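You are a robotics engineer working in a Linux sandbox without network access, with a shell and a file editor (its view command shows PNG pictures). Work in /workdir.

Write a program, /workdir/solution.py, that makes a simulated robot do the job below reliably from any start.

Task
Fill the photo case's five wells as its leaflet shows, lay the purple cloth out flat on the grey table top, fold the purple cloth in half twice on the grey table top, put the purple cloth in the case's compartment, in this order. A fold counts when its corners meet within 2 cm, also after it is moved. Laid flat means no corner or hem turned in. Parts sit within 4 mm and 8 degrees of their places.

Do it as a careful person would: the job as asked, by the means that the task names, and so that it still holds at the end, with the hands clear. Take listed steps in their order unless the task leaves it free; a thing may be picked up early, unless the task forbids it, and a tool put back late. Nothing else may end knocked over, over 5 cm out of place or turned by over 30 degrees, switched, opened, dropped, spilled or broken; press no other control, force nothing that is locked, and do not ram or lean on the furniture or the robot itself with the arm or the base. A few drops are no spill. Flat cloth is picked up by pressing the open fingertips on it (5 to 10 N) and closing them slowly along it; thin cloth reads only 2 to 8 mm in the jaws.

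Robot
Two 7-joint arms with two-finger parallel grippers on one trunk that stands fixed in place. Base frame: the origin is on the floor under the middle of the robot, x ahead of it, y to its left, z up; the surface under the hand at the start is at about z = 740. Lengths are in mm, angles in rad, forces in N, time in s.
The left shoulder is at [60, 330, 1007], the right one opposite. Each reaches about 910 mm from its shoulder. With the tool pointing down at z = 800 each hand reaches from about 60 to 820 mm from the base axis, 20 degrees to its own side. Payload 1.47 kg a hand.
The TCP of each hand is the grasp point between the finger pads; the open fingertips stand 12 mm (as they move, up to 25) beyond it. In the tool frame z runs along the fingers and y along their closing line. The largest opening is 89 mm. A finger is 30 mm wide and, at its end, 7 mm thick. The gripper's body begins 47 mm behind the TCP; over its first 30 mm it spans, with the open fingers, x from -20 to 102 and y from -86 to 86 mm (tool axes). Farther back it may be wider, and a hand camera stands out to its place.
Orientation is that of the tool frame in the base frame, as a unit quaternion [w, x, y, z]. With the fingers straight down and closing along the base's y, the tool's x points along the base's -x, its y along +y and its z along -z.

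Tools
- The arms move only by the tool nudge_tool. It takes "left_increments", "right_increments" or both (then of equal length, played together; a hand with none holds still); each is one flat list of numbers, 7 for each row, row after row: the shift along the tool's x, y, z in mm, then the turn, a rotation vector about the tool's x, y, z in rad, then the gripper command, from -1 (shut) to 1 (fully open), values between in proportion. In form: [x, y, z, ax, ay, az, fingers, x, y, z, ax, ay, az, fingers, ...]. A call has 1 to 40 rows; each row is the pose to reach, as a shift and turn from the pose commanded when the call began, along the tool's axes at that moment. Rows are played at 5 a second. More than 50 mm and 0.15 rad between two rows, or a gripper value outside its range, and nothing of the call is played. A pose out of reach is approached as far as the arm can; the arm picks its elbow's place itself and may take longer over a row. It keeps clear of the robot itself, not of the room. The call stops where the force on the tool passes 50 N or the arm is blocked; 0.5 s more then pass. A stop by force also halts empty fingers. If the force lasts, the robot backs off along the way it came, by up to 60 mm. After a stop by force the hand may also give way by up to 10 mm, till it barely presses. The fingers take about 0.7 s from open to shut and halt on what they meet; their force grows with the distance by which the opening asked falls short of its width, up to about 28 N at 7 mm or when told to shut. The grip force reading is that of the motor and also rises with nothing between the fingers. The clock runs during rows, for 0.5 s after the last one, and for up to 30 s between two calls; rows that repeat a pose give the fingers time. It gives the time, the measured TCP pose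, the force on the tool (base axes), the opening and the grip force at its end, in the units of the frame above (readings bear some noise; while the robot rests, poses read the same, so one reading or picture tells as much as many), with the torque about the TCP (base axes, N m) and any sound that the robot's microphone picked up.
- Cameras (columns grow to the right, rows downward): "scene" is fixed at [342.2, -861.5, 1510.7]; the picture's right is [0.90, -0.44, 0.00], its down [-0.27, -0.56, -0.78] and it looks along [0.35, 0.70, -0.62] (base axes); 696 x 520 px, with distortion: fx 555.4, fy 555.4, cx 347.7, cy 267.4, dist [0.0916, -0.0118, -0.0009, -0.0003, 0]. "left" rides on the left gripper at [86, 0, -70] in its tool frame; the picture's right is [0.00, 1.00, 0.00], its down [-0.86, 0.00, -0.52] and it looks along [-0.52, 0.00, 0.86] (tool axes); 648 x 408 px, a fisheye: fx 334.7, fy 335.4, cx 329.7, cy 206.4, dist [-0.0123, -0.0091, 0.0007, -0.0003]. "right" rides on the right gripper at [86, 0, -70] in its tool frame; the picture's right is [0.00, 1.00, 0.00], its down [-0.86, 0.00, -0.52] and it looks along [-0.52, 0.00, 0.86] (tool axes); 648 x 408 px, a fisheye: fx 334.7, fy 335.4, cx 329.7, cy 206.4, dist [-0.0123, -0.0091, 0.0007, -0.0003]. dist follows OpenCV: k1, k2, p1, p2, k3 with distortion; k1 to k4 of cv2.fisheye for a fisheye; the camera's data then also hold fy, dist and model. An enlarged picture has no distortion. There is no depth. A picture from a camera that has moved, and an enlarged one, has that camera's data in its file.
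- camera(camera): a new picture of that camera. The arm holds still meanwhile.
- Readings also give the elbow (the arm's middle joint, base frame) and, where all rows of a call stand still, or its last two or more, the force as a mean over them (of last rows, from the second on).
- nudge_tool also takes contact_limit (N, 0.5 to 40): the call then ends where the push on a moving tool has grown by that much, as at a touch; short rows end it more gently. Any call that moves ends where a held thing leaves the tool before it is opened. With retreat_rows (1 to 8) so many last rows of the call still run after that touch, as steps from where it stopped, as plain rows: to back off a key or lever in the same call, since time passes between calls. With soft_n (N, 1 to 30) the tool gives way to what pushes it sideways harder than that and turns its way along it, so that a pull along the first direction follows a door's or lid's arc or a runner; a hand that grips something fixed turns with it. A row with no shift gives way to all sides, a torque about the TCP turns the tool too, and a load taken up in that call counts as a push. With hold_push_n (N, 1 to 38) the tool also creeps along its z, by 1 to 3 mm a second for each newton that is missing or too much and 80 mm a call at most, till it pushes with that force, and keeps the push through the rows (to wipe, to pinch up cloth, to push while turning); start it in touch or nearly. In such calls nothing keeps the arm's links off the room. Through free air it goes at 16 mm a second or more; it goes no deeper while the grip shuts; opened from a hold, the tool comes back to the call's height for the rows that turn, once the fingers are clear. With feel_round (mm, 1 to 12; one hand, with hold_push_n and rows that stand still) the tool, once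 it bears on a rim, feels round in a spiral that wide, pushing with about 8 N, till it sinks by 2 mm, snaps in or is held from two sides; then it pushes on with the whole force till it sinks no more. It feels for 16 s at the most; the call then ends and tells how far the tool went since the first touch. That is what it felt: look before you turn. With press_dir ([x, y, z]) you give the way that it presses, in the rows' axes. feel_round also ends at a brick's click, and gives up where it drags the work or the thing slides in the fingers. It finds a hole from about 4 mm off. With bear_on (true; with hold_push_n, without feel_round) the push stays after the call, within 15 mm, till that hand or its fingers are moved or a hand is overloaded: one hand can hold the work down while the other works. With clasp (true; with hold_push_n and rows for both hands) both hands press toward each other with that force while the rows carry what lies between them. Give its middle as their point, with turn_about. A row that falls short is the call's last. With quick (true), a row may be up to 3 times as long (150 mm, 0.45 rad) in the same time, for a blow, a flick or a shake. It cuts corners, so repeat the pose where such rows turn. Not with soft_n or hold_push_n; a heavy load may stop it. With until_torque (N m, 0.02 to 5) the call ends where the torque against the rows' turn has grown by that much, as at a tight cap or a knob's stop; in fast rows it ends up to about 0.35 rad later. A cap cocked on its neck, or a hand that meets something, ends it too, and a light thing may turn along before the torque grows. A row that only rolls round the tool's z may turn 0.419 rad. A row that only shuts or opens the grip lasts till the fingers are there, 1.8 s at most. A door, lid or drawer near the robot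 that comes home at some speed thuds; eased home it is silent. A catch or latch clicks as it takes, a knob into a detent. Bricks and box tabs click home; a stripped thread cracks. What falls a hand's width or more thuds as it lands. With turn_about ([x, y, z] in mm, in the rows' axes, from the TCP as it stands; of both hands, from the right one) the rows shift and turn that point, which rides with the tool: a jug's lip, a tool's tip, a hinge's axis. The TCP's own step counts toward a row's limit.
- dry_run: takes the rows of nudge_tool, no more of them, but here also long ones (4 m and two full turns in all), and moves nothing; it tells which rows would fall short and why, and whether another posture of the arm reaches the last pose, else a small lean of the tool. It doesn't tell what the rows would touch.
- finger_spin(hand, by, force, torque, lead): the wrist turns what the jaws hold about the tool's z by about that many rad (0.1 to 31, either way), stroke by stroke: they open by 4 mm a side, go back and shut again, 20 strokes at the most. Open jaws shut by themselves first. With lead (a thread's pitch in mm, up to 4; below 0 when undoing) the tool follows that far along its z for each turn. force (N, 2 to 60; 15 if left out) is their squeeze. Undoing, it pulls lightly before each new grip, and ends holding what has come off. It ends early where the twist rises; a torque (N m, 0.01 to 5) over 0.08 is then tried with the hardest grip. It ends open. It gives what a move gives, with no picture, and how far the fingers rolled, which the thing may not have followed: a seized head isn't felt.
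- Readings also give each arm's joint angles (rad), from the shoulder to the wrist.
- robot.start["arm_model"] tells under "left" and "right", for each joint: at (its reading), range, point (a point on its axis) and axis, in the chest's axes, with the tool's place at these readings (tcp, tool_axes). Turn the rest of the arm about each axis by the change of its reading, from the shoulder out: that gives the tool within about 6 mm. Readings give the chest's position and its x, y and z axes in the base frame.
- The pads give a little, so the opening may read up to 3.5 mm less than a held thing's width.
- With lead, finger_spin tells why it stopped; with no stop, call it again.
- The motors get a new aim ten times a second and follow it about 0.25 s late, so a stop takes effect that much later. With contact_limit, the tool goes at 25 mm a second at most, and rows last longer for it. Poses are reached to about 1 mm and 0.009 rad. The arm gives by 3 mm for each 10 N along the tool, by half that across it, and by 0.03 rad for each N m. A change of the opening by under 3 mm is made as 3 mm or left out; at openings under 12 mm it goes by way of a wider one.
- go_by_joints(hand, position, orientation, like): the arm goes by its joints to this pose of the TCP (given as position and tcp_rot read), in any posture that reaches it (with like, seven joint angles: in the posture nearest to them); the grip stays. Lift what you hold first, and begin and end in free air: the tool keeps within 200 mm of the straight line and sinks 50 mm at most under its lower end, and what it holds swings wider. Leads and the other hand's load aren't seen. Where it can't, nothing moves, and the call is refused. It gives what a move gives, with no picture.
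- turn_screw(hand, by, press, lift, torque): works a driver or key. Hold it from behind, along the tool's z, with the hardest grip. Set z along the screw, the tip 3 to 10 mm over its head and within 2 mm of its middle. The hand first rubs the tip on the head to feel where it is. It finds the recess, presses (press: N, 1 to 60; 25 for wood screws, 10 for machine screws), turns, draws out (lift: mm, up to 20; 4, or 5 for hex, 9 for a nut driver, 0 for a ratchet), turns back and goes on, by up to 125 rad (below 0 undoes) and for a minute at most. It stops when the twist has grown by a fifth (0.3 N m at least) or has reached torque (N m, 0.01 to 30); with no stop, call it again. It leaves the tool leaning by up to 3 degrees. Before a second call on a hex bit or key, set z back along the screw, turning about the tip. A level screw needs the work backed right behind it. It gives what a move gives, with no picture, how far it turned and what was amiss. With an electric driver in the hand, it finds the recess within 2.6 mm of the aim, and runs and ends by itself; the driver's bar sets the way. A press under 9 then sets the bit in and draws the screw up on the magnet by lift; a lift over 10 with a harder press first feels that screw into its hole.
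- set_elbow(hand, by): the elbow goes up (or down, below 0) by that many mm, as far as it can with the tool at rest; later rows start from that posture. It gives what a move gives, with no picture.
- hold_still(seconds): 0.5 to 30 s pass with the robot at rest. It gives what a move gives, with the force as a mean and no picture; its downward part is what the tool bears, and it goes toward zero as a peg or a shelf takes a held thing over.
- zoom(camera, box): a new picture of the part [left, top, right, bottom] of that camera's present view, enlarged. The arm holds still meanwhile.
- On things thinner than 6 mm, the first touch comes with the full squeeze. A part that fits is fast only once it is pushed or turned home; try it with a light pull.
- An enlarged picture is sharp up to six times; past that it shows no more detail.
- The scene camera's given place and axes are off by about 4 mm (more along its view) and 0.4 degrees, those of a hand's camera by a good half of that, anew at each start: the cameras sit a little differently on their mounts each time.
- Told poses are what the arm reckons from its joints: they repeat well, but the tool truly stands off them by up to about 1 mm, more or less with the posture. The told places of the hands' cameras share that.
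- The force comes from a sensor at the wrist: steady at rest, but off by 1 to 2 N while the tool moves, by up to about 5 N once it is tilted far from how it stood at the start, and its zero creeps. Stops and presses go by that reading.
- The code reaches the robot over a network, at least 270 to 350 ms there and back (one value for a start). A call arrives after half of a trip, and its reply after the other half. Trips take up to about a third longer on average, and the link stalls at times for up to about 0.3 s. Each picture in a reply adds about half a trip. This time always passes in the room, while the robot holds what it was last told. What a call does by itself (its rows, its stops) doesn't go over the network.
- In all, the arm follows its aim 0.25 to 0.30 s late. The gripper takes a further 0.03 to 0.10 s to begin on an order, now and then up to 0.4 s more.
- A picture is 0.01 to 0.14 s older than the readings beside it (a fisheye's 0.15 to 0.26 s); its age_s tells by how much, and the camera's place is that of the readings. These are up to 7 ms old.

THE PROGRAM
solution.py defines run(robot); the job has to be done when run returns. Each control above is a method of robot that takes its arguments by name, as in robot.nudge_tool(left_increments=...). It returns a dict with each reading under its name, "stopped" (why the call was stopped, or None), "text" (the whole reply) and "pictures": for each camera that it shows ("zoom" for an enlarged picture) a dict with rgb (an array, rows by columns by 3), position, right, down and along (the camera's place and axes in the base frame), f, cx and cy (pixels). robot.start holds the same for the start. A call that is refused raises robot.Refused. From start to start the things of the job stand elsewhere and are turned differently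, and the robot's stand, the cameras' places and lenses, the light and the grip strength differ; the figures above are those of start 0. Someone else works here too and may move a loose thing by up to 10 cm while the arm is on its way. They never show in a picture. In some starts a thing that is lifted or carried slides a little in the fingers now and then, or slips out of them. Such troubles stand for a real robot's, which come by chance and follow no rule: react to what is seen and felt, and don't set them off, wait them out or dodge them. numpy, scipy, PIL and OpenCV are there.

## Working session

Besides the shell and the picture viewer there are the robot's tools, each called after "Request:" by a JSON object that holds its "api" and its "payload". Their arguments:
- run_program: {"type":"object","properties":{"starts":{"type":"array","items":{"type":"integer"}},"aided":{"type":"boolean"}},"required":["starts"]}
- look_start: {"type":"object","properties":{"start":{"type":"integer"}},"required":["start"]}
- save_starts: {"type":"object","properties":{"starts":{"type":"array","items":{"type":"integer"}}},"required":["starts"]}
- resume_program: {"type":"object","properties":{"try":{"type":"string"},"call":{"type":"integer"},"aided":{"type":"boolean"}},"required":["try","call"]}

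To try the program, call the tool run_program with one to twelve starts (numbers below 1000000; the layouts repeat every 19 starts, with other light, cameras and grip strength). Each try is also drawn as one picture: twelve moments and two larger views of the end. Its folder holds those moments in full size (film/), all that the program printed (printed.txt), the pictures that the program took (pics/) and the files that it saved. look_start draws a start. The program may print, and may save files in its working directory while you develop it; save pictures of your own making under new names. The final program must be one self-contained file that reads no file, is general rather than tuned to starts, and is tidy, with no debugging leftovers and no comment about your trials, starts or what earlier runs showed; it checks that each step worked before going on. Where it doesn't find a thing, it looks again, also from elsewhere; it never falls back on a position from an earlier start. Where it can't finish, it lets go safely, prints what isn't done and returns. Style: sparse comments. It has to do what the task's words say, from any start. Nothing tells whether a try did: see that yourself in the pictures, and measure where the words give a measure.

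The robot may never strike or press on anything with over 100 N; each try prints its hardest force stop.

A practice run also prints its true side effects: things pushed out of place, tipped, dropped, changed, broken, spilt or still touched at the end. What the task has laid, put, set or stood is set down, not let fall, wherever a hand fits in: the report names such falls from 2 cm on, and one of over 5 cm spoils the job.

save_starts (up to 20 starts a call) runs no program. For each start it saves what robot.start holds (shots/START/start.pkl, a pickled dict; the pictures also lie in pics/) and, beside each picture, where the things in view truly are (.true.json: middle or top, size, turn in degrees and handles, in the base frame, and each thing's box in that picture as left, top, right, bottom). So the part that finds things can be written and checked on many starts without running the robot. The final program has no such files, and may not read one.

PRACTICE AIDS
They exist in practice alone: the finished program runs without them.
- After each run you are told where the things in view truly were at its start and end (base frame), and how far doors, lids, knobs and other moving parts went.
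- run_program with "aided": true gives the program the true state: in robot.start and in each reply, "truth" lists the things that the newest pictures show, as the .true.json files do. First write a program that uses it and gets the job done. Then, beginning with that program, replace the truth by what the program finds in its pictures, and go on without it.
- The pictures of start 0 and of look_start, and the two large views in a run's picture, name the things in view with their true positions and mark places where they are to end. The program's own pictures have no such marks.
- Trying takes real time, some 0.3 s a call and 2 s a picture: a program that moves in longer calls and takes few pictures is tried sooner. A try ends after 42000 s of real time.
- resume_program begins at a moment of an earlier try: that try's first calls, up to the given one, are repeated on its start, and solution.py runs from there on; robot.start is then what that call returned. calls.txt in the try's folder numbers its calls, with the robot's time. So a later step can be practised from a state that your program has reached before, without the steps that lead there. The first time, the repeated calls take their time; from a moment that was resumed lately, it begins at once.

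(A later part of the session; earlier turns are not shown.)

```bash
cd /workdir && cat src/room.py src/parts.py
```

```text
# ---------------------------------------------------------------- what stands where

WELL_PLAY = 1.0


class Room:
    def __init__(self, robot):
        self.robot = robot
        self.table = self.case = self.board = self.leaflet = self.heap = None
        self.cloth = None
        self.wells, self.parts = {}, {}

    def survey(self):
        robot, left, right = self.robot, self.robot.left, self.robot.right
        for x, y in ((480, -230), (420, -160), (550, -300)):
            robot.follow({left: [(*left.vantage(at([x, y + 490], TABLE_Z), 590, 90, -18), MAX_OPENING)],
                          right: [(*right.vantage(at([x, y], TABLE_Z), 590, 270, -26, 26), MAX_OPENING)]})
            views = [robot.look(left), robot.look(right)]
            for hand, view in zip((left, right), views):
                hand.cast = view.cast = colour_cast(view)
            self.table = find_table(*views)
            if self.take_in(views) and self.heap:
                return
        raise GiveUp("the case or the cloth was not found")

    def take_in(self, views):
        case, heap = find_case(views[-1], self.table), find_heap(views, self.table)
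        if heap is not None:
            self.cloth, self.heap = heap.mean(0), Prism(heap, TABLE_Z + 55)
        if case is not None:
            self.case, self.board = case, find_board(views[-1], self.table)
            known = [thing for thing in (self.case, self.board, self.heap) if thing]
            self.leaflet = find_leaflet(views[-1], self.table, known) or self.leaflet
            say("  room", self.table.centre, case.centre, case.yaw, self.cloth)
        return case is not None

    def look_for_case(self):
        robot, hand = self.robot, self.robot.right
        for yaw in (270, 180, 90):
            target = at(np.minimum(self.case.centre, [550, -180]), TABLE_Z)
            robot.travel(hand, *hand.vantage(target, 560, yaw, -24, 24))
            if self.take_in([robot.look(hand)]):
                return
        raise GiveUp("the case was not found")

    def check_case(self, view):
        """Look for the case anew unless the picture shows it where it was."""
        case = find_case(view, self.table)
        if case is None or np.abs(case.corners() - self.case.corners()).max() > 15:
            self.robot.rearrange({})
            self.look_for_case()

    def compartment(self):
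        return Box(self.case.point(COMPARTMENT_AT), self.case.yaw, *COMPARTMENT_SIZE)

    def foam(self):
        return Box(self.case.point(FOAM_AT), self.case.yaw, *FOAM_SIZE)

    def well_view(self, yaw, distance=290, along=0):
        hand, target = self.robot.right, at(self.case.point(np.add(FOAM_AT, [0, along])), CASE_TOP)
        yaw += bearing(target - hand.shoulder)
        self.robot.travel(hand, *hand.vantage(target, distance, yaw, -12 if distance > 250 else 0, 20))
        return self.robot.zoom(hand, target, 0.42 * distance)

    def measure_wells(self, first_yaw):
        """Find the wells, give each its part by width, and learn how the right camera sits."""
        kinds = sorted(KINDS, key=lambda kind: -kind.radius)
        views = [self.well_view(first_yaw)]
        wells = find_wells(views[0], self.foam())
        if wells is None or np.abs(wells[:, 2] - [kind.radius + WELL_PLAY for kind in kinds]).max() > 2:
            return False
        wells[:, 2] = [kind.radius + WELL_PLAY for kind in kinds]
        views += [self.well_view(*pose) for pose in ((-70, 180, -50), (-160,), (-250,), (-250, 180, 50))]
        mount, places, seen = calibrate(views, wells)
        say("  calibrated", mount, seen * 100)
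        if seen > 0.8:
            self.robot.right.mount = mount
            self.wells = dict(zip(kinds, self.case.local(places)))
        return seen > 0.8

    def well(self, kind):
        return self.case.point(self.wells[kind])

    def ground(self, xy):
        if self.case.gap(xy) < 0:
            return CASE_FLOOR if self.compartment().gap(xy) < 0 else CASE_TOP
        return BOARD_TOP if self.board and self.board.gap(xy) < 0 else TABLE_Z

    def look_for_parts(self, kinds, attempt):
        """Note roughly where those parts are; each attempt looks from another place."""
        robot, hand = self.robot, self.robot.right
        corner = self.table.centre - self.table.half
        shift, yaw = (((240, 220), 270), ((240, 260), 180), ((200, 180), 90), ((300, 420), 270))[attempt % 4]
        robot.travel(hand, *hand.vantage(at(corner + shift, TABLE_Z), 480, yaw, -15, 20), MAX_OPENING)
        robot.untangle(hand)
        view = robot.look(hand)
        self.parts = {kind: part for kind, part in self.parts.items() if kind not in kinds}

        def allowed(grid):
            free = self.table.gap(grid) < (15 if attempt < 2 else 90)
            if self.leaflet:
                free &= self.leaflet.gap(grid) > 20
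            return free & (self.case.gap(grid) > 0) if attempt == 0 else free

        for part in spot_parts(view, kinds, allowed, self.ground):
            apart = all(norm((part.centre - other.centre)[:2]) > 24 for other in self.parts.values())
            if apart and part.kind not in self.parts and part.score > 0.15:
                self.parts[part.kind] = part
                say("  spotted", part.kind.name, part.centre, part.tilt, part.score * 100)

    def furniture(self):
        return [thing for thing in (self.case, self.board, self.leaflet) if thing]

    def obstacles(self):
        case = self.case
        walls = [Box(case.point(middle), case.yaw, *size, CASE_TOP) for middle, size in CASE_BLOCKS]
        neighbour = Box(self.table.centre - [0, TABLE_SIZE[1] + 10], 0, *TABLE_SIZE, TABLE_Z + 70)
        stand = [Box(hand.shoulder, 0, 150, 150, hand.shoulder[2] + 80) for hand in self.robot.hands]
        return walls + self.furniture()[1:] + stand + [neighbour, Box([0, 0], 0, 380, 940, TABLE_Z + 20)]

    def clearance(self, hand, position, rot, opening, skip=None):
        """How far the gripper and the wrist stay from what stands on the table, and from its top but for the fingertips."""
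        things = self.obstacles() + [part for kind, part in self.parts.items() if kind is not skip]
        local = gripper_points(round(opening))
        points = np.vstack([position + local @ rot.T, hand.shoulder + Posture(hand, position, rot).wrist])
        height = points[:, 2] - TABLE_Z + np.r_[np.where(local[:, 2] > -20, 12, 0), 0]
        gaps = np.min([height] + [thing.distance(points) for thing in things], axis=0)
        return float(min(gaps[:-1].min(), gaps[-1] - 75))


# ---------------------------------------------------------------- filling the wells

CARRY_Z = TABLE_Z + 86
SURE = 0.5


class Packer:
    def __init__(self, robot, room):
        self.robot, self.room, self.hand = robot, room, robot.right

    # ---- looking

    def inspect(self, kind, guess, ground, reach=30):
        """Fit the part in two close pictures from different sides."""
        robot, hand, views = self.robot, self.hand, []
        away, first = bearing(guess - hand.shoulder), hand.twist()
        for yaw in (first, first + (70 if first < 180 else -70)):
            robot.travel(hand, *hand.vantage(guess, 200, away + yaw), MAX_OPENING)
            views.append(robot.zoom(hand, guess, reach + 40))
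        part = locate_part(views, kind, guess, reach, ground)
        say("  inspect", kind.name, part.centre, part.tilt, part.score * 100, Spy.me.truth.get(kind.name, {}).get("centre"))
        return part if part.score > SURE else None

    def find(self, kind, waiting, first_look):
        room = self.room
        for attempt in range(first_look, first_look + 6):
            if kind not in room.parts:
                room.look_for_parts(waiting, attempt)
            if kind in room.parts:
                guess = room.parts.pop(kind).centre
                part = self.inspect(kind, guess, room.ground(guess))
                if part:
                    room.parts[kind] = part
                    return part
        raise GiveUp(f"the {kind.name} was not found")

    def in_hand(self, expected):
        """The held part in the tool's axes as the camera sees it, or None if it is gone."""
        hand, kind = self.hand, expected.kind
        if hand.width < 2 * kind.radius - 9:
            return None
        view = self.robot.zoom(hand, hand.pos + hand.rot @ expected.centre, 48)
        best = None
        for drop, swing in sorted(product((0, 7, 14), (0, -12, 12, -25, 25)), key=lambda slide: slide[0] + abs(slide[1])):
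            guess = expected.moved(0, turn([0, 1, 0], swing)).moved(hand.pos - drop * UP, hand.rot)
            part = refine_part([view], guess, (4, 2.5, 1.5, 1), (4, 4, 4, 5, 5))
            best = part if best is None or part.score > best.score else best
            if best.score > 0.6:
                break
        held = best.moved(-hand.rot.T @ hand.pos, hand.rot.T)
        say("  held", held.centre - expected.centre, angle_between(held.axis, expected.axis), held.score * 100)
        return held if held.score > 0.35 else expected

    def unseated(self, kinds):
        """Those of the kinds that two pictures of the wells do not show in their places."""
        room, missing, first = self.room, [], self.hand.twist()
        views = [room.well_view(yaw) for yaw in (first, first + (90 if first < 180 else -90))]
        for kind in kinds:
            seated = Part(kind, at(room.well(kind), CASE_TOP - WELL_DEPTH + kind.height / 2), UP)
            seen = refine_part(views, seated, (4, 2.5, 1.5), (20, 20, 20, 0.3, 0.3), WELL_DEPTH + 2)
            say("  seated?", kind.name, seen.centre - seated.centre, seen.tilt, seen.score * 100)
            room.parts[kind] = seated
            if seen.score < 0.4 or norm(seen.centre - seated.centre) > 3.5 or seen.tilt > 6:
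                missing.append(kind)
                del room.parts[kind]
        return missing

    # ---- planning

    def pose_for(self, held, foot, yaw):
        """The tool's pose that holds the part upright on that foot."""
        rot = tool_axes(yaw)
        rot = turn(np.cross(rot @ held.axis, UP), angle_between(rot @ held.axis, UP)) @ rot
        return foot - rot @ held.foot, rot

    def best_pose(self, poses, opening, skip):
        """Of (cost, position, axes), the reachable one with the best mix of cost, clearance and short turn."""
        hand, ranked = self.hand, []
        for cost, position, rot in poses:
            if hand.reaches(position, rot) and hand.reaches(position + 85 * UP, rot):
                room = min(self.room.clearance(hand, position + rise * UP, rot, opening, skip) for rise in (0, 25))
                cost += abs(Posture(hand, position, rot).roll - hand.roll) - 2 * min(room, 12) - 10 * min(room, 1.5)
                ranked.append((cost, position, rot, room))
        return min(ranked, key=lambda pose: pose[0], default=None)

    def plan_grasp(self, part):
        kind, reach = part.kind, tip_length(2 * part.kind.radius)
        seat = at(self.room.well(kind), CASE_TOP - WELL_DEPTH)
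        plans = []
        for margin in (18, 9):
            poses = []
            if part.tilt < 12:
                for pitch in (0, -15, -30):
                    rots = [tool_axes(yaw, pitch) for yaw in range(0, 360, 15)]
                    tips = part.foot + part.axis * (WELL_DEPTH + 3 - pitch / 4)
                    if any(self.hand.reaches(tips - part.foot + seat - reach * rot[:, 2], rot, 0.01) for rot in rots):
                        poses += [(-pitch / 2, tips - reach * rot[:, 2], rot) for rot in rots]
            else:
                for pitch, height, depth in product((44, 33, 22, 11, 0, -11), (21, 26, 31), (0, 3, 6, 9)):
                    rot, slant = tool_axes(bearing(-part.axis), pitch), part.tilt - pitch
                    cost = max(slant - 45, 0) / 3 + 3 * max(slant - 69, 0) + abs(height - kind.height / 2) / 3 - 2.2 * depth
                    poses.append((cost, part.foot + height * part.axis + (depth - reach) * rot[:, 2], rot))
            best = self.best_pose(poses, 2 * kind.radius + margin, kind)
            if best:
                plans.append((*best, 2 * kind.radius + margin))
                if best[3] > 2.5:
                    break
        return min(plans, key=lambda plan: plan[0])[1:] if plans else None

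    def free_spots(self):
        room, shoulder = self.room, self.hand.shoulder[:2]
        spots = lattice(*FIELD, 25).reshape(-1, 2)
        gaps = [-room.table.gap(spots) - 15] + [thing.gap(spots) for thing in (room.case, room.board, room.heap) if thing]
        gaps += [np.linalg.norm(spots - part.centre[:2], axis=1) - 40 for part in room.parts.values()]
        gaps = np.min(gaps + ([room.leaflet.gap(spots) - 40] if room.leaflet else []), axis=0)
        reach = np.linalg.norm(spots - shoulder, axis=1)
        good = (gaps > 32) & (reach > 250) & (reach < 670)
        return spots[good][np.argsort(np.abs(reach - 500)[good] / 8 - np.minimum(gaps[good], 70))]

    # ---- moving

    def pick(self, part):
        """Grip the part and lift it; gives it in the tool's axes, or None."""
        robot, hand, kind = self.robot, self.hand, part.kind
        plan = self.plan_grasp(part)
        if plan is None:
            raise GiveUp(f"the {kind.name} cannot be gripped where it is")
        position, rot, _, opening = plan
        say("  grasp", position, bearing(rot[:, 1]) - 90, angle_between(rot[:, 2], -UP), plan[2], opening)
        del self.room.parts[kind]
        robot.travel(hand, position + UP * (kind.height - 5), rot, opening)
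        if robot.move(hand, position, speed=25, contact_limit=5):
            seen = refine_part([robot.zoom(hand, part.centre, 48)], part, (3, 1.5, 1), (3, 3, 3, 3, 3))
            say("  at grip", seen.centre - part.centre, seen.score * 100)
            if seen.score > 0.3:
                robot.grip([hand], 2 * kind.radius - 10, rows=3, settle=2)
                if abs(hand.width - 2 * kind.radius) < 5:
                    held = part.moved(-hand.rot.T @ hand.pos, hand.rot.T)
                    robot.move(hand, at(hand.pos, hand.pos[2] + CARRY_Z - part.foot[2] + kind.radius * norm(part.axis[:2])), speed=150)
                    return Part(kind, held.centre * [1, 0, 1], held.axis * [1, 0, 1])
                robot.grip([hand], opening)
        robot.move(hand, hand.pos + 70 * UP, speed=150)
        return None

    def let_go(self, kind, back):
        self.robot.grip([self.hand], 2 * kind.radius + 10, rows=3, settle=2)
        self.robot.move(self.hand, self.hand.pos + back, speed=120, settle=0)

    def stand_up(self, held):
        """Set a toppled part on its foot on a free spot of the table."""
        robot, hand, kind = self.robot, self.hand, held.kind
        best = None
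        for spot in self.free_spots()[:40]:
            foot = at(spot, TABLE_Z)
            pose = self.best_pose([(0, *self.pose_for(held, foot + 6 * UP, yaw)) for yaw in range(0, 360, 20)], 2 * kind.radius + 10, kind)
            if pose and (best is None or pose[3] > best[1][3]):
                best = (foot, pose)
                if pose[3] > 7:
                    break
        if best is None:
            raise GiveUp(f"there is no room to stand the {kind.name} up")
        foot, (_, position, rot, _) = best
        say("  stand at", foot, bearing(rot[:, 1]) - 90, angle_between(rot[:, 2], -UP), best[1][3])
        robot.travel(hand, position + 110 * UP, rot, floor=TABLE_Z + 170)
        robot.untangle(hand)
        robot.move(hand, position + 40 * UP, rot, speed=25, contact_limit=8)
        held = self.in_hand(held)
        if held:
            position, rot = self.pose_for(held, foot, hand.yaw())
            robot.move(hand, position + 20 * UP, rot)
            robot.move(hand, position - 6 * UP, speed=15, contact_limit=2.5)
            self.let_go(kind, 25 * UP - 60 * hand.rot[:, 2])
            robot.move(hand, hand.pos + 120 * UP, settle=0)
            self.room.parts[kind] = Part(kind, foot + UP * kind.height / 2, UP)

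    def insert(self, held):
        """Put the held part in its well; False if it was lost on the way."""
        robot, hand, room, kind = self.robot, self.hand, self.room, held.kind
        for _ in range(5):
            seat = at(room.well(kind), CASE_TOP - WELL_DEPTH)
            pose = self.best_pose([(0, *self.pose_for(held, seat + 10 * UP, yaw)) for yaw in range(0, 360, 15)], 2 * kind.radius + 10, kind)
            if pose is None:
                break
            yaw = bearing(pose[2][:, 1]) - 90
            position, rot = self.pose_for(held, at(seat[:2] + (kind.radius - 4) * heading(yaw), CARRY_Z), yaw)
            robot.travel(hand, position, rot, floor=position[2])
            held = self.in_hand(held)
            if held is None:
                return False
            xy = refine_well(robot.zoom(hand, at(seat, CASE_TOP), kind.radius + 18), seat[:2], kind.radius + WELL_PLAY)
            if xy is None:
                room.look_for_case()
                continue
            say("  well", xy - seat[:2])
            room.wells[kind] = room.case.local(xy)
            position, rot = self.pose_for(held, at(xy, seat[2]), yaw)
            robot.move(hand, position + (WELL_DEPTH + 12) * UP, rot, speed=120)
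            robot.move(hand, position - 4 * UP, rot, speed=15, contact_limit=3)
            say("  depth", hand.pos[2] - position[2])
            if hand.width > kind.radius and WELL_DEPTH - 4 < hand.pos[2] - position[2] < WELL_DEPTH + 3:
                robot.grip([hand], hand.opening, settle=3, hold_push_n=6, feel_round=3)
            if hand.width < kind.radius or hand.pos[2] - position[2] < 6:
                self.let_go(kind, 60 * UP)
                return True
            robot.move(hand, hand.pos + 40 * UP, speed=100)
        self.stand_up(held)
        return False

    def pack(self, kind, waiting, first_look):
        for attempt in range(6):
            held = self.pick(self.find(kind, waiting, min(first_look + attempt, 1)))
            if held and angle_between(held.axis, -UP) > 35:
                self.stand_up(held)
            elif held and self.insert(held):
                return
        raise GiveUp(f"the {kind.name} could not be put in its well")

    def amiss(self, kinds):
        if not self.unseated(kinds):
            return []
        self.room.look_for_case()
        return self.unseated(kinds)

    def fill(self, waiting):
        for count in range(10):
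            if not waiting:
                return
            kind, *later = waiting
            self.pack(kind, waiting, count + len(waiting) != len(KINDS))
            waiting = self.amiss([other for other in KINDS if other not in later]) + later
        raise GiveUp("the parts do not stay in their wells")

    def make_room(self):
        """Slide the case aside a little if the cloth would not fit between it and the table's left edge."""
        robot, hand, room, case = self.robot, self.hand, self.room, self.room.case

        def spare(box):
            return room.table.corners()[:, 1].max() - box.corners()[:, 1].max() - CLOTH_SIDE

        places = [Box(case.centre - [0, shift], case.yaw + swing, *CASE_SIZE) for shift in (10, 25, 40) for swing in range(-20, 21, 5)]
        places = [box for box in places if all(thing.gap(box.outline()).min() > 10 for thing in room.furniture()[1:])]
        pose = self.best_pose([(0, at(case.point([along, 106 * side]), CASE_FLOOR + 5 + tip_length(0)), tool_axes(case.yaw + flip))
                               for along, side, flip in product((-20, 10), (1, -1), (0, 180))], 36, None)
        if spare(case) > 18 or not places or pose is None or pose[3] < 2:
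            return
        goal, (_, position, rot, _) = max(places, key=spare), pose
        say("  make room", spare(case), spare(goal), goal.centre, goal.yaw)
        robot.travel(hand, position + 30 * UP, rot, 36)
        if robot.move(hand, position, speed=25, contact_limit=5):
            robot.grip([hand], 0, rows=4, settle=2)
            robot.move(hand, at(goal.point(case.local(position)), position[2]), turn(UP, goal.yaw - case.yaw) @ rot, speed=20, contact_limit=20)
            robot.grip([hand], 36, rows=2)
        robot.move(hand, hand.pos + 70 * UP, speed=150)
        room.look_for_case()
```

```bash
cd /workdir && cat src/clothsee.py src/clothplan.py src/main.py
```

```text
# ---------------------------------------------------------------- seeing the cloth

CLOTH_SIDE = 340.0


def fit_line(points):
    middle = points.mean(0)
    return middle, np.linalg.svd(points - middle, full_matrices=False)[2][0]


def crossing(first, second):
    steps = np.linalg.lstsq(np.array([first[1], -second[1]]).T, second[0] - first[0], rcond=None)[0]
    return first[0] + steps[0] * first[1]


class Tip:
    """A point of the cloth's outline that juts out; `flaw` is near 0 for a crisp right angle."""

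    def __init__(self, outline, index):
        self.index = index
        around = np.take(outline, np.arange(index - 35, index + 36), axis=0, mode="wrap")
        lines = fit_line(around[:26]), fit_line(around[-26:])
        self.sides = [line[1] * np.sign(line[1] @ (line[0] - outline[index])) for line in lines]
        self.angle = angle_between(*self.sides)
        self.xy = around[27 + np.argmin(around[27:44] @ sum(self.sides))]
        self.blunt = min(norm(crossing(*lines) - self.xy), 40.0)
        self.corner = crossing(*lines) if self.blunt < 12 else self.xy
        self.flaw = max(self.blunt - 4, 0) / 10 + min(max(abs(self.angle - 90) - 6, 0) / 15, 3)


class Silhouette:
    """The cloth as seen from above, on the plane at height z; its outline runs counter-clockwise in 2 mm steps."""

    def __init__(self, view, middle, z):
        grid = lattice(middle - 340, middle + 340, 1)
        self.view, self.low, self.z = view, grid[0, 0], z
        purple = np.uint8(likeness(view.tone(at(grid, z)), "purple") > 0.7)
        self.mask = np.uint8(ndimage.binary_fill_holes(largest_blob(cv2.morphologyEx(purple, cv2.MORPH_CLOSE, disc(3)))))
        self.share = self.mask.sum() / CLOTH_SIDE ** 2
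        if self.share < 0.03:
            return
        self.centre = grid[self.mask > 0].mean(0)
        self.depths = cv2.distanceTransform(self.mask, cv2.DIST_L2, 5) - cv2.distanceTransform(1 - self.mask, cv2.DIST_L2, 5)
        contour = max(cv2.findContours(self.mask, cv2.RETR_EXTERNAL, cv2.CHAIN_APPROX_NONE)[0], key=len)
        contour = ndimage.gaussian_filter1d(contour[:, 0] + self.low, 1.0, axis=0, mode="wrap")
        length = np.r_[0, np.cumsum(np.linalg.norm(np.diff(contour, axis=0), axis=1))]
        self.outline = np.stack([np.interp(np.arange(length[-1], 0, -2.0), length, column) for column in contour.T], -1)
        back, ahead = (np.roll(self.outline, k, 0) - self.outline for k in (20, -20))
        inner = np.arctan2(ahead[:, 0] * back[:, 1] - ahead[:, 1] * back[:, 0], dot(ahead, back)) % (2 * np.pi)
        sharpest = inner == ndimage.minimum_filter1d(inner, 41, mode="wrap")
        self.tips = [Tip(self.outline, i) for i in np.flatnonzero(sharpest & (inner < np.radians(145)))]

    def depth(self, points):
        """How far inside the outline the points lie."""
        column, row = np.moveaxis(np.clip(np.round(np.asarray(points)[..., :2] - self.low).astype(int), 0, 679), -1, 0)
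        return self.depths[row, column]

    def bulge(self, first, second):
        """How far the outline strays from the straight line on its way from one tip to the other."""
        arc = np.roll(self.outline, -first.index, 0)[:(second.index - first.index) % len(self.outline)]
        return np.abs((first.corner - arc) @ left_of(unit(second.corner - first.corner))).max()

    @cached_property
    def edges(self):
        """Start and end of the four straight sides that fit the outline, counter-clockwise."""
        corners = cv2.boxPoints(cv2.minAreaRect(np.float32(self.outline))).astype(float)
        for _ in range(2):
            marks = np.linspace(corners, np.roll(corners, -1, 0), 31, axis=1)[:, 3:-3]
            lines = [fit_line(side) for side in self.outline[np.linalg.norm(marks[:, :, None] - self.outline, axis=3).argmin(2)]]
            corners = np.array([crossing(lines[k - 1], lines[k]) for k in range(4)])
        return np.stack([corners, np.roll(corners, -1, 0)], 1)

    def is_oblong(self, short, long, waves, blunt):
        """Whether the sides' lengths lie in these ranges, with the outline and the corners that near to them."""
        lengths = np.sort([length_of(edge) for edge in self.edges])
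        depths = self.depth(np.linspace(self.edges[:, 0], self.edges[:, 1], 31))
        say("  oblong", lengths, np.abs(depths[4:-4]).max(), depths.max(), depths.min())
        return (short[0] < lengths[0] and lengths[1] < short[1] and long[0] < lengths[2] and lengths[3] < long[1]
                and max(depths.max(), -depths[4:-4].min()) < waves and depths.min() > -blunt)

    def inside_middle(self, edge, inset):
        """The point that far in from the middle of an edge."""
        along = unit(edge[1] - edge[0])
        return edge.mean(0) + (inset - self.depth(edge.mean(0) + np.outer(range(-25, 26, 5), along)).mean()) * left_of(along)

    def matches(self, view, xy):
        """Whether the picture still shows this outline round that point."""
        grid = lattice(xy[:2] - 130, xy[:2] + 130, 3)
        tone, depth = view.tone(at(grid, self.z)), self.depth(grid)
        telling = np.isfinite(tone[..., 0]) & (np.abs(depth) > 8) & (np.abs(depth) < 22)
        wrong = ((likeness(tone, "purple") > 0.5) != (depth > 0)) & telling
        say("  match", wrong.sum(), telling.sum())
        return wrong.sum() <= 0.1 * telling.sum()


def length_of(edge):
    return norm(edge[1] - edge[0])


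def facing(edge):
    return bearing(edge[1] - edge[0]) - 90


# ---------------------------------------------------------------- planning the cloth's ways

LEANS = np.array([(0, 90), *product((10, 20, 32, 45, 58), range(0, 360, 30))])
LEAN_AXES = np.array([turn(at(heading(way), 0), angle) @ tool_axes(0) for angle, way in LEANS])
BOTH_TIPS_LEVEL = (LEANS[:, 1] % 180 == 90) & (LEANS[:, 0] < 40)
HOVER = 70.0


def excess(value, scale):
    return (np.maximum(value, 0) / scale) ** 2


class Grasp:
    """One pinch, or two side by side, by which the cloth is drawn along the heading `ahead`."""

    def __init__(self, ahead, opening, hands, spots, flips):
        self.ahead, self.opening, self.hands, self.flips = ahead, opening, hands, flips
        self.start = [(tip, closing + flip, 0) for (tip, closing), flip in zip(spots, flips)]
        tips = np.array([tip[:2] for tip, _ in spots])
        self.middle, self.span = tips.mean(0), norm(tips[0] - tips[-1])
        self.sides = tuple(np.sign((tips - self.middle) @ heading(ahead + 90)))

    def frame(self, middle, ahead, height, span=0, slant=0):
        """Each hand's fingertip point, yaw and roll; with a slant the wrist leads and the fingertips trail."""
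        return [(at(middle + side * span / 2 * heading(ahead + 90), TABLE_Z + height), ahead + flip, slant * np.sign(flip))
                for side, flip in zip(self.sides, self.flips)]


class Sheet:
    """Cloth that hangs by `hang` from pinches `span` apart, and is laid by drawing it over the table."""

    def __init__(self, span, hang, run_up, end_height, slant=0):
        self.span, self.hang, self.run_up, self.end_height, self.slant = span, hang, run_up, end_height, slant
        self.run, self.top = hang + run_up, hang + 22

    def carry(self, grasp, middle, ahead, end, goal, span):
        swing = wrap(goal - ahead)
        steps = np.linspace(0, 1, int(abs(swing) / 25) + 2)[1:]
        return [grasp.frame(middle + s * (end - self.run * heading(goal) - middle), ahead + s * swing, self.top, span) for s in steps]

    def lay(self, grasp, end, goal):
        profile = ((self.run - 8, self.hang, 4, 0), (0.67 * self.hang, 0.65 * self.hang, 4, 0.6),
                   (36, 36, 1, 1), (0, self.end_height, 0, 1))
        return [grasp.frame(end - back * heading(goal), goal, height, self.span - slack, share * self.slant)
                for back, height, slack, share in profile]


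class Planner:
    def __init__(self, robot, room):
        self.robot, self.room = robot, room

    def grasps(self, ahead, opening, spots):
        """Every way to give the spots (place, closing direction) to the hands."""
        spots = [(at(xy, self.room.ground(xy)), closing) for xy, closing in spots]
        if max(self.room.table.gap(tip) for tip, _ in spots) > -8:
            return []
        return [Grasp(ahead, opening, hands, spots, flips) for hands in permutations(self.robot.hands, len(spots))
                for flips in product((90, -90), repeat=len(spots))]

    def leans(self, hand, tip, yaw, roll, opening, before):
        """The cheapest postures that put the fingertips there and follow on from the one before."""
        rots = turn(UP, yaw) @ turn([1, 0, 0], roll) @ LEAN_AXES
        positions = tip + 14 * np.abs(rots[:, 2:, 0]) * UP - tip_length(opening) * rots[..., 2]
        stack = Posture(hand, positions, rots)
        good, costs = stack.ease > 0, excess(LEANS[:, 0], 65) + excess(0.15 - stack.ease, 0.4)
        if tip[2] < TABLE_Z + 30:
            good &= hand.reaches(positions + HOVER * UP, rots) & (BOTH_TIPS_LEVEL | bool(before and roll))
            costs += LEANS[:, 0] / 40
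        if before:
            good &= np.abs(stack.roll - before.roll) < 2.2
            costs += 2 * (1 - rots[..., 2] @ before.rot[:, 2])
        for k in sorted(np.flatnonzero(good), key=costs.__getitem__)[:24]:
            if self.room.clearance(hand, positions[k] + 6 * UP, rots[k], opening) > 4:
                yield costs[k], Posture(hand, positions[k], rots[k])

    def apart(self, grasp, pair):
        """Whether two arms stay clear of each other in those postures and, near the table, on the way up from them."""
        for rise in (0, HOVER) if pair[0][1].position[2] < TABLE_Z + 60 else (0,):
            arms = [Posture(hand, posture.position + rise * UP, posture.rot).balls for hand, (_, posture) in zip(grasp.hands, pair)]
            if ball_gap(*arms) < 4:
                return False
        return True

    def steer(self, grasp, frames, holding=False):
        """The cost of passing the frames and each hand's poses on the way, or None."""
        total, route = 0.0, {hand: [] for hand in grasp.hands}
        postures = [Posture(hand, hand.pos, hand.rot) if holding else None for hand in grasp.hands]
        for frame in frames:
            for breadth in (1, 16):
                choices = [list(islice(self.leans(hand, *aim, 10 if aim[2] else 30 if before else grasp.opening, before), breadth))
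                           for hand, aim, before in zip(grasp.hands, frame, postures)]
                ranked = sorted(product(*choices), key=lambda pair: sum(cost for cost, _ in pair))
                best = next((pair for pair in ranked if len(pair) == 1 or self.apart(grasp, pair)), None)
                if best:
                    break
            else:
                return None
            total, postures = total + sum(cost for cost, _ in best), [posture for _, posture in best]
            for hand, posture in zip(grasp.hands, postures):
                route[hand].append((posture.position, posture.rot, None))
        return total, route

    def sites(self, sheet, grasp, lure):
        """For each heading, the best places for the pinches to end: (cost, middle, heading)."""
        room, found = self.room, []
        grid = lattice((230, -250), (860, 480), 5)[:, ::3].reshape(-1, 2)
        for goal in range(0, 360, 15):
            ahead, across = heading(goal), heading(goal + 90)
            if sum(side * across @ unit(hand.shoulder[:2]) for hand, side in zip(grasp.hands, grasp.sides)) < -0.8:
                continue
            lying, swept = (Box((16 - back) / 2 * ahead, goal, back + 16, max(sheet.span + 42, 170))
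                            for back in (sheet.hang + 16, sheet.run))
            ends = grid[room.table.gap(grid[:, None] + lying.corners()).max(1) < 12]
            spare = [np.min([thing.gap(ends[:, None] + box.outline(4)).min(1) for thing in room.furniture()]
                            + [box.gap(np.vstack([room.case.corners(), room.case.centre]) - ends[:, None]).min(1)], axis=0) for box in (lying, swept)]
            costs = (excess(room.table.gap(ends[:, None] + lying.corners()).max(1) + 22, 18)
                     + excess(32 - spare[0], 22) + excess(8 - spare[0], 4) + excess(15 - spare[1], 30)
                     + excess(room.table.gap(ends - sheet.run * ahead) + 20, 70)
                     + lure(ends + lying.centre, goal))
            for hand, side in zip(grasp.hands, grasp.sides):
                for back, reach, scale in ((0, 680, 70), (sheet.run, 700 - 0.3 * sheet.top, 140)):
                    distance = np.linalg.norm(ends + side * sheet.span / 2 * across - back * ahead - hand.shoulder[:2], axis=1)
                    costs += excess(distance - reach, scale) + excess(255 - distance, 40)
            for _ in range(2 if len(ends) else 0):
                best = costs.argmin()
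                found.append((costs[best], ends[best], goal))
                costs[np.linalg.norm(ends - ends[best], axis=1) < 45] = np.inf
        return [site for site in found if site[0] < 40]

    def best_way(self, grasps, sheet, lure, frames, holding=False):
        """Of the grasps (cost, grasp) and all sites, the cheapest that the arms can do: (grasp, end, heading, route)."""
        sites, ranked = {}, []
        for cost, grasp in grasps:
            first = (0,) if holding else self.steer(grasp, [grasp.start])
            if first:
                key = frozenset(zip(grasp.hands, grasp.sides))
                if key not in sites:
                    sites[key] = self.sites(sheet, grasp, lure)
                ranked += [(cost + first[0] + price + excess(abs(wrap(goal - grasp.ahead)), 90), grasp, end, goal)
                           for price, end, goal in sites[key]]
        best, solved = (np.inf, None), 0
        for cost, grasp, end, goal in sorted(ranked, key=lambda way: way[0])[:200]:
            if cost > best[0] or solved > 14:
                break
            steered = self.steer(grasp, frames(grasp, end, goal), holding)
            if steered:
                best, solved = min(best, (cost + steered[0], (grasp, end, goal, steered[1])), key=lambda way: way[0]), solved + 1
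        if best[1]:  # dev
            say("  way", best[0], [(h.side[0], t.round().tolist()[:2], round(y)) for h, (t, y, _) in zip(best[1][0].hands, best[1][0].start)], round(best[1][0].ahead), "->", best[1][1], best[1][2], [[round(angle_between(p[1][:, 2], -UP)) for p in r] for r in best[1][3].values()])
        return best[1]


# ---------------------------------------------------------------- the job

STEPS = ["fill the wells", "lay the cloth flat", "fold the cloth", "fold the cloth again", "put the cloth in the compartment"]
CLOTH_TRIES = 4


class Job:
    def __init__(self, api):
        self.robot = Robot(api)
        self.room = Room(self.robot)
        self.packer, self.folder = Packer(self.robot, self.room), Folder(self.robot, self.room)
        self.done = 0

    def uncover_wells(self):
        robot, room = self.robot, self.room
        for yaw in (-70, -110, -70, -200, -290):
            robot.follow({robot.left: [robot.left.rest()]})
            if room.measure_wells(yaw):
                return
            if room.heap.gap(room.foam().outline()).min() < 0:
                self.folder.draw_out(self.folder.survey())
            robot.rearrange({})
            room.survey()
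        raise GiveUp("the wells were not found")

    def lay_flat(self, shape):
        folder = self.folder
        if not folder.is_flat(shape):
            shape = folder.flatten(shape)
        if not self.robot.left.mount.any():
            shape = folder.calibrate(shape)
        if folder.square_up(shape):
            shape = folder.survey()
        return shape if folder.is_flat(shape) else folder.flatten(shape)

    def fold_and_stow(self, shape):
        """Go on from the flat cloth for as long as each step is seen to have worked, or to have changed nothing."""
        folder = self.folder
        looks = {2: folder.is_flat, 3: folder.is_strip, 4: folder.is_packet, 5: folder.is_stowed}
        self.done = 2
        for _ in range(8):
            say("PHASE", STEPS[self.done])
            if not (folder.stow(shape) if self.done == 4 else folder.fold(shape, self.done == 2)):
                break
            shape = folder.survey(TABLE_Z + 4.5 * self.done - 4)
            if looks[self.done + 1](shape):
                self.done += 1
            elif not looks[self.done](shape) or self.room.case.gap(shape.outline).min() < -3:
                break
            if self.done == len(STEPS):
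                return shape
        self.done = 1
        return shape

    def work(self):
        robot, packer, folder = self.robot, self.packer, self.folder
        self.room.survey()
        self.uncover_wells()
        packer.fill(KINDS)
        self.done = 1
        say("PHASE", STEPS[self.done])
        packer.make_room()
        shape = self.fold_and_stow(self.lay_flat(folder.survey()))
        for _ in range(CLOTH_TRIES - 1):
            if self.done < len(STEPS):
                say("PHASE again")
                folder.draw_out(shape)
                shape = self.fold_and_stow(self.lay_flat(folder.survey()))
        if self.done < len(STEPS):
            raise GiveUp("the cloth would not fold neatly")
        say("PHASE check")
        robot.rearrange({})
        packer.fill(packer.amiss(KINDS))

    def withdraw(self):
        """Set down whatever is still held and take the hands clear."""
        robot = self.robot
        if any(map(holds_cloth, robot.hands)):
            self.folder.put_down()
        for hand in robot.hands:
            if hand.width > hand.opening + 3:
                robot.move(hand, at(hand.pos, TABLE_Z + 25), speed=25, contact_limit=3)
                robot.grip([hand], hand.width + 14, rows=3)
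                robot.move(hand, hand.pos + 100 * UP, speed=120)
        robot.rearrange({})


def run(robot):
    robot = Spy(robot)  # dev
    job = Job(robot)
    try:
        job.work()
        print("Done: the wells are filled and the cloth lies folded in the compartment.")
    except (GiveUp, robot.Refused) as trouble:
        print(f"Stopped: {trouble}. Not done: {', '.join(STEPS[job.done:] or STEPS[:1])}.")
        say("STOPPED", trouble)
    except Exception:  # dev
        say(__import__("traceback").format_exc())
    with suppress(GiveUp, robot.Refused):
        job.withdraw()
    say("END", job.done, Spy.me.state["t"])
```

```bash
cd /workdir && cat src/cloth.py
```

```text
# ---------------------------------------------------------------- handling the cloth

PINCH_FORCE = 8.0
SINGLE_RIDGE = 3.0
SLANT = 40
SURVEY_PITCH = 26
STROKED_DIAGONAL = 498.0


def holds_cloth(hand):
    return 0.6 < hand.width < 22


def above(route, height, opening=None):
    return {hand: [(poses[0][0] + height * UP, poses[0][1], opening)] for hand, poses in route.items()}


def anywhere(centres, _):
    return excess(np.linalg.norm(centres - [480, 150], axis=-1), 150)


class Folder:
    def __init__(self, robot, room):
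        self.robot, self.room, self.planner = robot, room, Planner(robot, room)
        self.chance = np.random.default_rng(0)
        self.ahead = 0.0
        self.last_held = []

    # ---- looking

    def survey(self, z=TABLE_Z + 2, yaw=180):
        robot, room = self.robot, self.room
        for _ in range(5):
            hand, aim = robot.left if room.cloth[1] > 0 else robot.right, at(room.cloth, TABLE_Z)
            robot.rearrange({hand: (*hand.vantage(aim, 500, yaw, -SURVEY_PITCH, SURVEY_PITCH), MAX_OPENING)})
            wide = robot.look(hand)
            heap = find_heap([wide], room.table)
            if heap is None:
                room.survey()
                continue
            room.cloth = (heap.min(0) + heap.max(0)) / 2
            if norm(room.cloth - aim[:2]) < 80:
                radius = np.abs(at(heap - room.cloth, 0) @ wide.axes[:, :2]).max() + 35
                shape = Silhouette(robot.zoom(hand, at(room.cloth, TABLE_Z), radius), room.cloth, z)
                say("survey", shape.centre, shape.share * 100, [(t.corner.round().tolist(), round(t.flaw, 1)) for t in shape.tips], [round(length_of(e)) for e in shape.edges])
                Spy.me.cloth()
                room.check_case(wide)
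                return shape
        raise GiveUp("the cloth was not found")

    def calibrate(self, shape):
        """Learn how the left camera sits, from a second picture of the flat cloth with the hand turned round."""
        hand, first = self.robot.left, shape.view
        other = self.survey(yaw=20)
        slides = turn([0, 1, 0], -SURVEY_PITCH)[:, :2]
        shift = slides @ np.linalg.lstsq(((first.tool[1] - other.view.tool[1]) @ slides)[:2], other.centre - shape.centre, rcond=None)[0]
        say("  left mount", shift)
        if norm(shift) < 9:
            hand.mount[:3] += shift
            other.view.remount(hand.mount)
        return Silhouette(other.view, other.centre, other.z)

    # ---- moving

    def approach(self, goals, shape):
        """Bring the hands over the cloth; with a shape, True only if it still lies so."""
        robot, first = self.robot, next(iter(goals))
        for hand in goals:
            robot.untangle(hand)
        return robot.rearrange(goals) and (shape is None or shape.matches(robot.look(first), first.pos))

    def touch(self, grasp, route, shape):
        """Set the fingertips on the cloth at the route's start."""
        if self.approach({hand: path[0] for hand, path in above(route, HOVER, grasp.opening).items()}, shape):
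            self.robot.follow(above(route, -2), speed=25, settle=0, contact_limit=5)
            if all(hand.pos[2] < route[hand][0][0][2] + 18 for hand in route):
                return True
            self.release(grasp.hands, grasp.opening)
        return False

    def pinch(self, grasp, route, shape=None):
        """Press the open fingertips on the cloth, close them along it and try the hold."""
        robot, opening = self.robot, grasp.opening
        if self.touch(grasp, route, shape):
            openings = [opening, opening, *np.linspace(opening, 16, 5), 0, 0]
            robot.play({hand: [(hand.pos, hand.rot, width) for width in openings] for hand in route}, hold_push_n=PINCH_FORCE)
            say("  pinched", [hand.width for hand in route])
            Spy.me.cloth()
            if all(map(holds_cloth, route)) and robot.follow(above(route, 18), speed=90) and all(map(holds_cloth, route)):
                return True
            robot.follow(above(route, 5), speed=25, settle=0, contact_limit=5)
            self.release(grasp.hands, opening)
        return False

    def scoop(self, grasp, route, shape):
        """Slip the lower of the slanted fingers under the raised crease and shut the upper one on it."""
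        robot, hand = self.robot, grasp.hands[0]
        position, rot, _ = route[hand][0]
        position, lead = position + (grasp.opening - 4) / 2 * upper_side(rot), at(6 * heading(grasp.ahead), 0)
        if self.approach({hand: (position + lead - HOVER * rot[:, 2], rot, grasp.opening)}, shape):
            robot.move(hand, position + lead, speed=25, settle=0, contact_limit=5)
            if hand.pos[2] < position[2] + 8:
                robot.move(hand, position, speed=25, settle=0)
                robot.grip([hand], 16, rows=4, settle=0)
                robot.grip([hand], 0, settle=2)
                say("  scooped", hand.width)
                if holds_cloth(hand):
                    return True
            self.release([hand], grasp.opening)
        return False

    def release(self, hands, opening):
        self.last_held = [(hand.fingertips()[:2], hand.width > SINGLE_RIDGE) for hand in hands]
        self.robot.grip(hands, opening, rows=2, settle=0)
        self.robot.follow({hand: [(hand.pos - 25 * hand.rot[:, 2] + height * UP, None, None) for height in (0, HOVER - 25)]
                           for hand in hands}, speed=120, settle=0)

    def carry(self, route, first, last):
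        arrived = self.robot.follow({hand: poses[first:last] for hand, poses in route.items()}, speed=150)
        say("  w", [hand.width for hand in route])
        Spy.me.cloth()
        return all(holds_cloth(hand) and (arrived or norm(hand.pos - poses[last - 1][0]) < 25) for hand, poses in route.items())

    def lay(self, route, first, opening):
        """Follow the route to its end on the table and let go."""
        if all(map(holds_cloth, route)) and self.carry(route, first, -1):
            self.robot.follow({hand: poses[-1:] for hand, poses in route.items()}, speed=25, contact_limit=6)
            self.release(list(route), opening)
        else:
            self.put_down()

    def way_down(self, hands, sheet):
        """A route that lays the cloth which those hands hold now, or None."""
        tips = [hand.fingertips() for hand in hands]
        line = bearing(tips[0] - tips[1]) if len(hands) == 2 else hands[0].yaw()
        grasps = []
        for ahead in [self.ahead] if len(hands) == 2 else line + np.arange(0, 360, 90):
            flips = [90 * round(wrap(hand.yaw() - ahead) / 90) for hand in hands]
            grasps.append((0, Grasp(ahead, 30, hands, [(tip, ahead) for tip in tips], flips)))

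        def frames(grasp, end, goal):
            return sheet.carry(grasp, grasp.middle, grasp.ahead, end, goal, sheet.span - 8) + sheet.lay(grasp, end, goal)

        way = self.planner.best_way(grasps, sheet, anywhere, frames, holding=True)
        if way:
            self.room.cloth = way[1] - sheet.hang / 2 * heading(way[2])
        return way and way[3]

    def put_down(self):
        """Lay the cloth on the table with one hand, if any still holds it."""
        robot = self.robot
        hand, idle = sorted(robot.hands, key=holds_cloth, reverse=True)
        robot.grip([idle] if holds_cloth(hand) else robot.hands, 50)
        lift = [(at(hand.pos, max(hand.pos[2], TABLE_Z + 200)), None, None)]
        robot.follow({hand: 2 * lift, idle: [(at(idle.pos, max(idle.pos[2], TABLE_Z + 200)), None, None), idle.rest()]})
        if holds_cloth(hand):
            route = self.way_down([hand], Sheet(0, 380, 0, 12))
            if route and self.carry(route, 0, -1):
                robot.follow({hand: route[hand][-1:]}, speed=25, contact_limit=6)
            elif holds_cloth(hand):
                robot.move(hand, at(hand.pos, TABLE_Z + 45), speed=25, contact_limit=4)
            self.release([hand], 44)

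    # ---- laying it flat

    def corner_spot(self, tip, side):
        """Where to pinch a tip across the edge before it (0) or after it (1), and the direction to close in."""
        along = tip.sides[side]
        inward = left_of(along) * (1 if side else -1)
        reach = np.clip(8 + 43 / np.tan(np.radians(tip.angle + 0.1)), 20, 60)
        return tip.corner + reach * along + 18 * inward, bearing(-inward)

    def hem_doubt(self, shape, first, second):
        """Near 0 if the outline from one tip to the other looks like a whole hem."""
        length = norm(first.corner - second.corner)
        miss = max((length - CLOTH_SIDE - 8) / 10, (CLOTH_SIDE - 10 - length) / 30, 0)
        doubt = min(miss, 6) + 0.6 * (first.flaw + second.flaw) + min(shape.bulge(first, second) / 15, 4)
        again = [thick for tip in (first, second) for xy, thick in self.last_held if norm(tip.xy - xy) < 60]
        return doubt + (shape.share < 0.8) * (0.35 * len(again) + sum(again) + 1.7 * (len(again) > 1))

    def spread(self, shape, whim):
        """Take the two tips likeliest to be the ends of a hem, pull them taut and draw the cloth over the table."""
        robot, grasps, sure = self.robot, [], set()
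        for first, second in permutations(shape.tips, 2):
            spots = [self.corner_spot(first, 1), self.corner_spot(second, 0)]
            if norm(spots[0][0] - spots[1][0]) > 115 and min(shape.depth(xy) for xy, _ in spots) > 6:
                ways, doubt = self.planner.grasps(bearing(spots[1][0] - spots[0][0]) - 90, 50, spots), self.hem_doubt(shape, first, second)
                sure.update(ways if doubt < 0.8 and shape.share > 0.75 else [])
                cost = 2 * doubt + whim * self.chance.random()
                grasps += [(cost, grasp) for grasp in ways]
        sheet = Sheet(CLOTH_SIDE - 42, 305, 90, 22)

        def frames(grasp, end, goal):
            middle, span = grasp.middle - 60 * heading(grasp.ahead), grasp.span - 6
            return [grasp.start, grasp.frame(middle, grasp.ahead, 140, span),
                    *sheet.carry(grasp, middle, grasp.ahead, end, goal, span), *sheet.lay(grasp, end, goal)]

        way = self.planner.best_way(sorted(grasps, key=lambda item: item[0])[:120], sheet, anywhere, frames)
        if way is None:
            return False
        grasp, end, self.ahead, route = way
        if not self.pinch(grasp, route):
            return True
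        self.room.cloth = end - sheet.hang / 2 * heading(self.ahead)
        if self.carry(route, 1, -4) and grasp not in sure:
            apart = at(heading(self.ahead + 90), 0) * (470 - grasp.span) / 2
            robot.follow({hand: [(hand.pos + side * apart, None, None)] for hand, side in zip(grasp.hands, grasp.sides)},
                         speed=20, settle=0, contact_limit=3)
            span = norm(robot.left.fingertips() - robot.right.fingertips()) - 4
            say("  span", span, [hand.width for hand in route])
            Spy.me.cloth()
            if all(map(holds_cloth, route)):
                better = self.way_down(grasp.hands, Sheet(span, np.interp(span, (340, 430), (305, 235)), sheet.run_up, sheet.end_height))
                if better or span < sheet.span:
                    self.lay(better, 0, 50) if better else self.put_down()
                    return True
        self.lay(route, -4, 50)
        return True

    def draw_out(self, shape):
        """Take the cloth anywhere with one hand and lay it where there is room."""
        spots = lattice(shape.centre - 200, shape.centre + 200, 20).reshape(-1, 2)
        for xy in self.chance.permutation(spots[shape.depth(spots) > 25]):
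            ahead = self.chance.uniform(0, 360)
            for grasp in self.planner.grasps(ahead, 44, [(xy, ahead)]):
                steered = self.planner.steer(grasp, [grasp.start, grasp.frame(xy, ahead, 300)])
                if steered:
                    if self.pinch(grasp, steered[1]):
                        self.carry(steered[1], 1, 2)
                        self.put_down()
                    return
        raise GiveUp("the cloth cannot be reached")

    def is_flat(self, shape):
        return shape.share > 0.965 and shape.is_oblong((326, 350), (326, 350), 7, 11) and self.room.case.gap(shape.outline).min() > -3

    def flatten(self, shape, rounds=24):
        best, stale = 0.0, 0
        for _ in range(rounds):
            best, stale = (shape.share, 0) if shape.share > best + 0.04 else (best, stale + 1)
            if stale >= 4 and shape.share < 0.7 or not self.spread(shape, 1.0 * stale):
                self.draw_out(shape)
                best = 0.0
            shape = self.survey()
            if self.is_flat(shape):
                return shape
        raise GiveUp("the cloth would not lie flat")

    def square_up(self, shape):
        """Where the weave is askew, stroke the cloth outward along its shorter diagonal; True if that was tried."""
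        short, long = sorted((shape.edges[::2, 0], shape.edges[1::2, 0]), key=length_of)
        along = unit(short[1] - short[0])
        say("  diagonals", length_of(short), length_of(long))
        ways = [(*steered, grasp) for closing in (bearing(along), bearing(along) + 90)
                for grasp in self.planner.grasps(bearing(along) - 90, 20, [(short[0] + 45 * along, closing), (short[1] - 45 * along, closing)])
                if (steered := self.planner.steer(grasp, [grasp.start]))]
        if length_of(long) - length_of(short) < 7 or not ways:
            return False
        _, route, grasp = min(ways, key=lambda way: way[0])
        if self.touch(grasp, route, shape):
            stroke = at(along, 0) * (STROKED_DIAGONAL - length_of(short)) / 2
            self.robot.play({hand: [(hand.pos + side * share * stroke, hand.rot, 20) for share in ramp(np.arange(10), 1, 8)]
                             for hand, side in zip(grasp.hands, grasp.sides)}, hold_push_n=PINCH_FORCE)
            Spy.me.cloth()
            self.release(grasp.hands, 20)
        return True

    # ---- folding

    def turning(self, centres, ahead):
        """For each free wall's inward heading: the degrees that cloth at those places must turn on its way in."""
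        way = self.room.compartment().centre - centres
        course = np.degrees(np.arctan2(way[..., 1], way[..., 0]))
        return {entry: np.abs(wrap(course - ahead)) + np.abs(wrap(entry - course))
                for entry in self.room.case.yaw + np.array([90, 180, 270])}

    def lure_strip(self, centres, goal):
        left, right = (np.linalg.norm(centres - hand.shoulder[:2], axis=-1) for hand in self.robot.hands)
        turning = np.min([list(self.turning(centres, goal + side).values()) for side in (90, -90)], axis=(0, 1))
        return excess(right - 630, 70) + excess(340 - left, 40) + excess(turning, 120)

    def lure_packet(self, centres, goal):
        right = np.linalg.norm(centres - self.robot.right.shoulder[:2], axis=-1)
        turning = np.min(list(self.turning(centres, goal).values()), axis=0)
        nose = self.room.case.gap(centres + 88 * heading(goal))
        return excess(turning, 30) + excess(right - 600, 200) + excess(62 - nose, 8) + excess(100 - nose, 50)

    def fold(self, shape, first):
        """Lift the cloth by the middles of two opposite edges, so that its halves hang together, and lay it down."""
        edges, grasps = shape.edges, []
        for pair in zip(edges[:2], edges[2:]):
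            if length_of(pair[0]) > 250:
                spots = [shape.inside_middle(edge, 22) for edge in pair]
                for ahead in bearing(spots[0] - spots[1]) + np.array([90, -90]):
                    grasps += self.planner.grasps(ahead, 46 if first else 48, [(xy, ahead) for xy in spots])
                sheet = Sheet(CLOTH_SIDE - 46 if first else norm(spots[0] - spots[1]), 150, 50, 12, SLANT)

        def frames(grasp, end, goal):
            span = min(grasp.span, sheet.span - 2)
            return [grasp.start, grasp.frame(grasp.middle, grasp.ahead, sheet.top, span),
                    *sheet.carry(grasp, grasp.middle, grasp.ahead, end, goal, span), *sheet.lay(grasp, end, goal)]

        way = grasps and self.planner.best_way([(0, grasp) for grasp in grasps], sheet, self.lure_strip if first else self.lure_packet, frames)
        if not way:
            return False
        grasp, end, goal, route = way
        if self.pinch(grasp, route, shape):
            self.ahead, self.room.cloth = goal, end - sheet.hang / 2 * heading(goal)
            self.lay(route, 1, 32)
        return True

    def is_strip(self, shape):
        return shape.is_oblong((150, 180), (320, 358), 10, 22)

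    def is_packet(self, shape):
        return shape.is_oblong((145, 184), (145, 184), 10, 22)

    # ---- putting it in the case

    def ways_in(self, grasp, centre):
        """Frames that draw the folded cloth low over a wall of the compartment, or else lift it in, with their costs."""
        room = self.room
        goal, hanging = room.compartment().centre, Sheet(0, 150, 30, 22, SLANT)
        s = np.linspace(0.1, 1, 10)
        for entry, turning in self.turning(centre, grasp.ahead).items():
            pull = norm(goal - centre) / 3
            curve = BPoly(np.array([centre, centre + pull * heading(grasp.ahead), goal - pull * heading(entry), goal])[:, None], [0, 1])
            track, course = curve(s), unit(curve(s, 1))
            tips = track + 71 * course
            heights = np.minimum(np.interp(np.linalg.norm(tips - tips[-1], axis=1), (0, 60, 170), (22, 58, 70)), 15 + 220 * s)
            yield (excess(turning, 45) + excess(80 - room.foam().gap(track).min(), 10),
                   [grasp.frame(xy, bearing(way), height, 0, SLANT) for xy, way, height in zip(tips, course, heights)])
            yield (5 + turning / 200, [grasp.frame(centre, grasp.ahead, 200),
                                       *hanging.carry(grasp, centre, grasp.ahead, tips[-1], entry, 0), *hanging.lay(grasp, tips[-1], entry)])

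    def stow(self, shape):
        room = self.room
        self.robot.rearrange({})
        room.look_for_case()
        crease = min(shape.edges, key=lambda edge: abs(wrap(facing(edge) - self.ahead)))
        ways = []
        for grasp in self.planner.grasps(facing(crease), 40, [(shape.inside_middle(crease, 10), facing(crease))]):
            slant = SLANT if room.case.gap(grasp.middle + 10 * heading(grasp.ahead)) > 90 else 32
            start = grasp.frame(grasp.middle, grasp.ahead, room.ground(grasp.middle) - TABLE_Z + 7.5, 0, slant)
            for cost, frames in self.ways_in(grasp, shape.centre):
                steered = self.planner.steer(grasp, [start] + frames)
                if steered:
                    ways.append((cost + steered[0] + 0.5 * (grasp.hands[0] is self.robot.left), grasp, steered[1]))
        if not ways:
            return False
        cost, grasp, route = min(ways, key=lambda way: way[0])
        say("  stow", cost, grasp.hands[0].side, round(grasp.ahead), [p[0].round().tolist() for p in route[grasp.hands[0]][::5]], [round(angle_between(p[1][:, 2], -UP)) for p in route[grasp.hands[0]]])
        if self.scoop(grasp, route, shape):
            room.cloth = room.compartment().centre
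            self.lay(route, 1, 32)
        return True

    def is_stowed(self, shape):
        self.robot.rearrange({})
        self.room.look_for_case()
        say("  inside", self.room.compartment().gap(shape.outline).max())
        return self.room.compartment().gap(shape.outline).max() < 3 and self.is_packet(shape)
```

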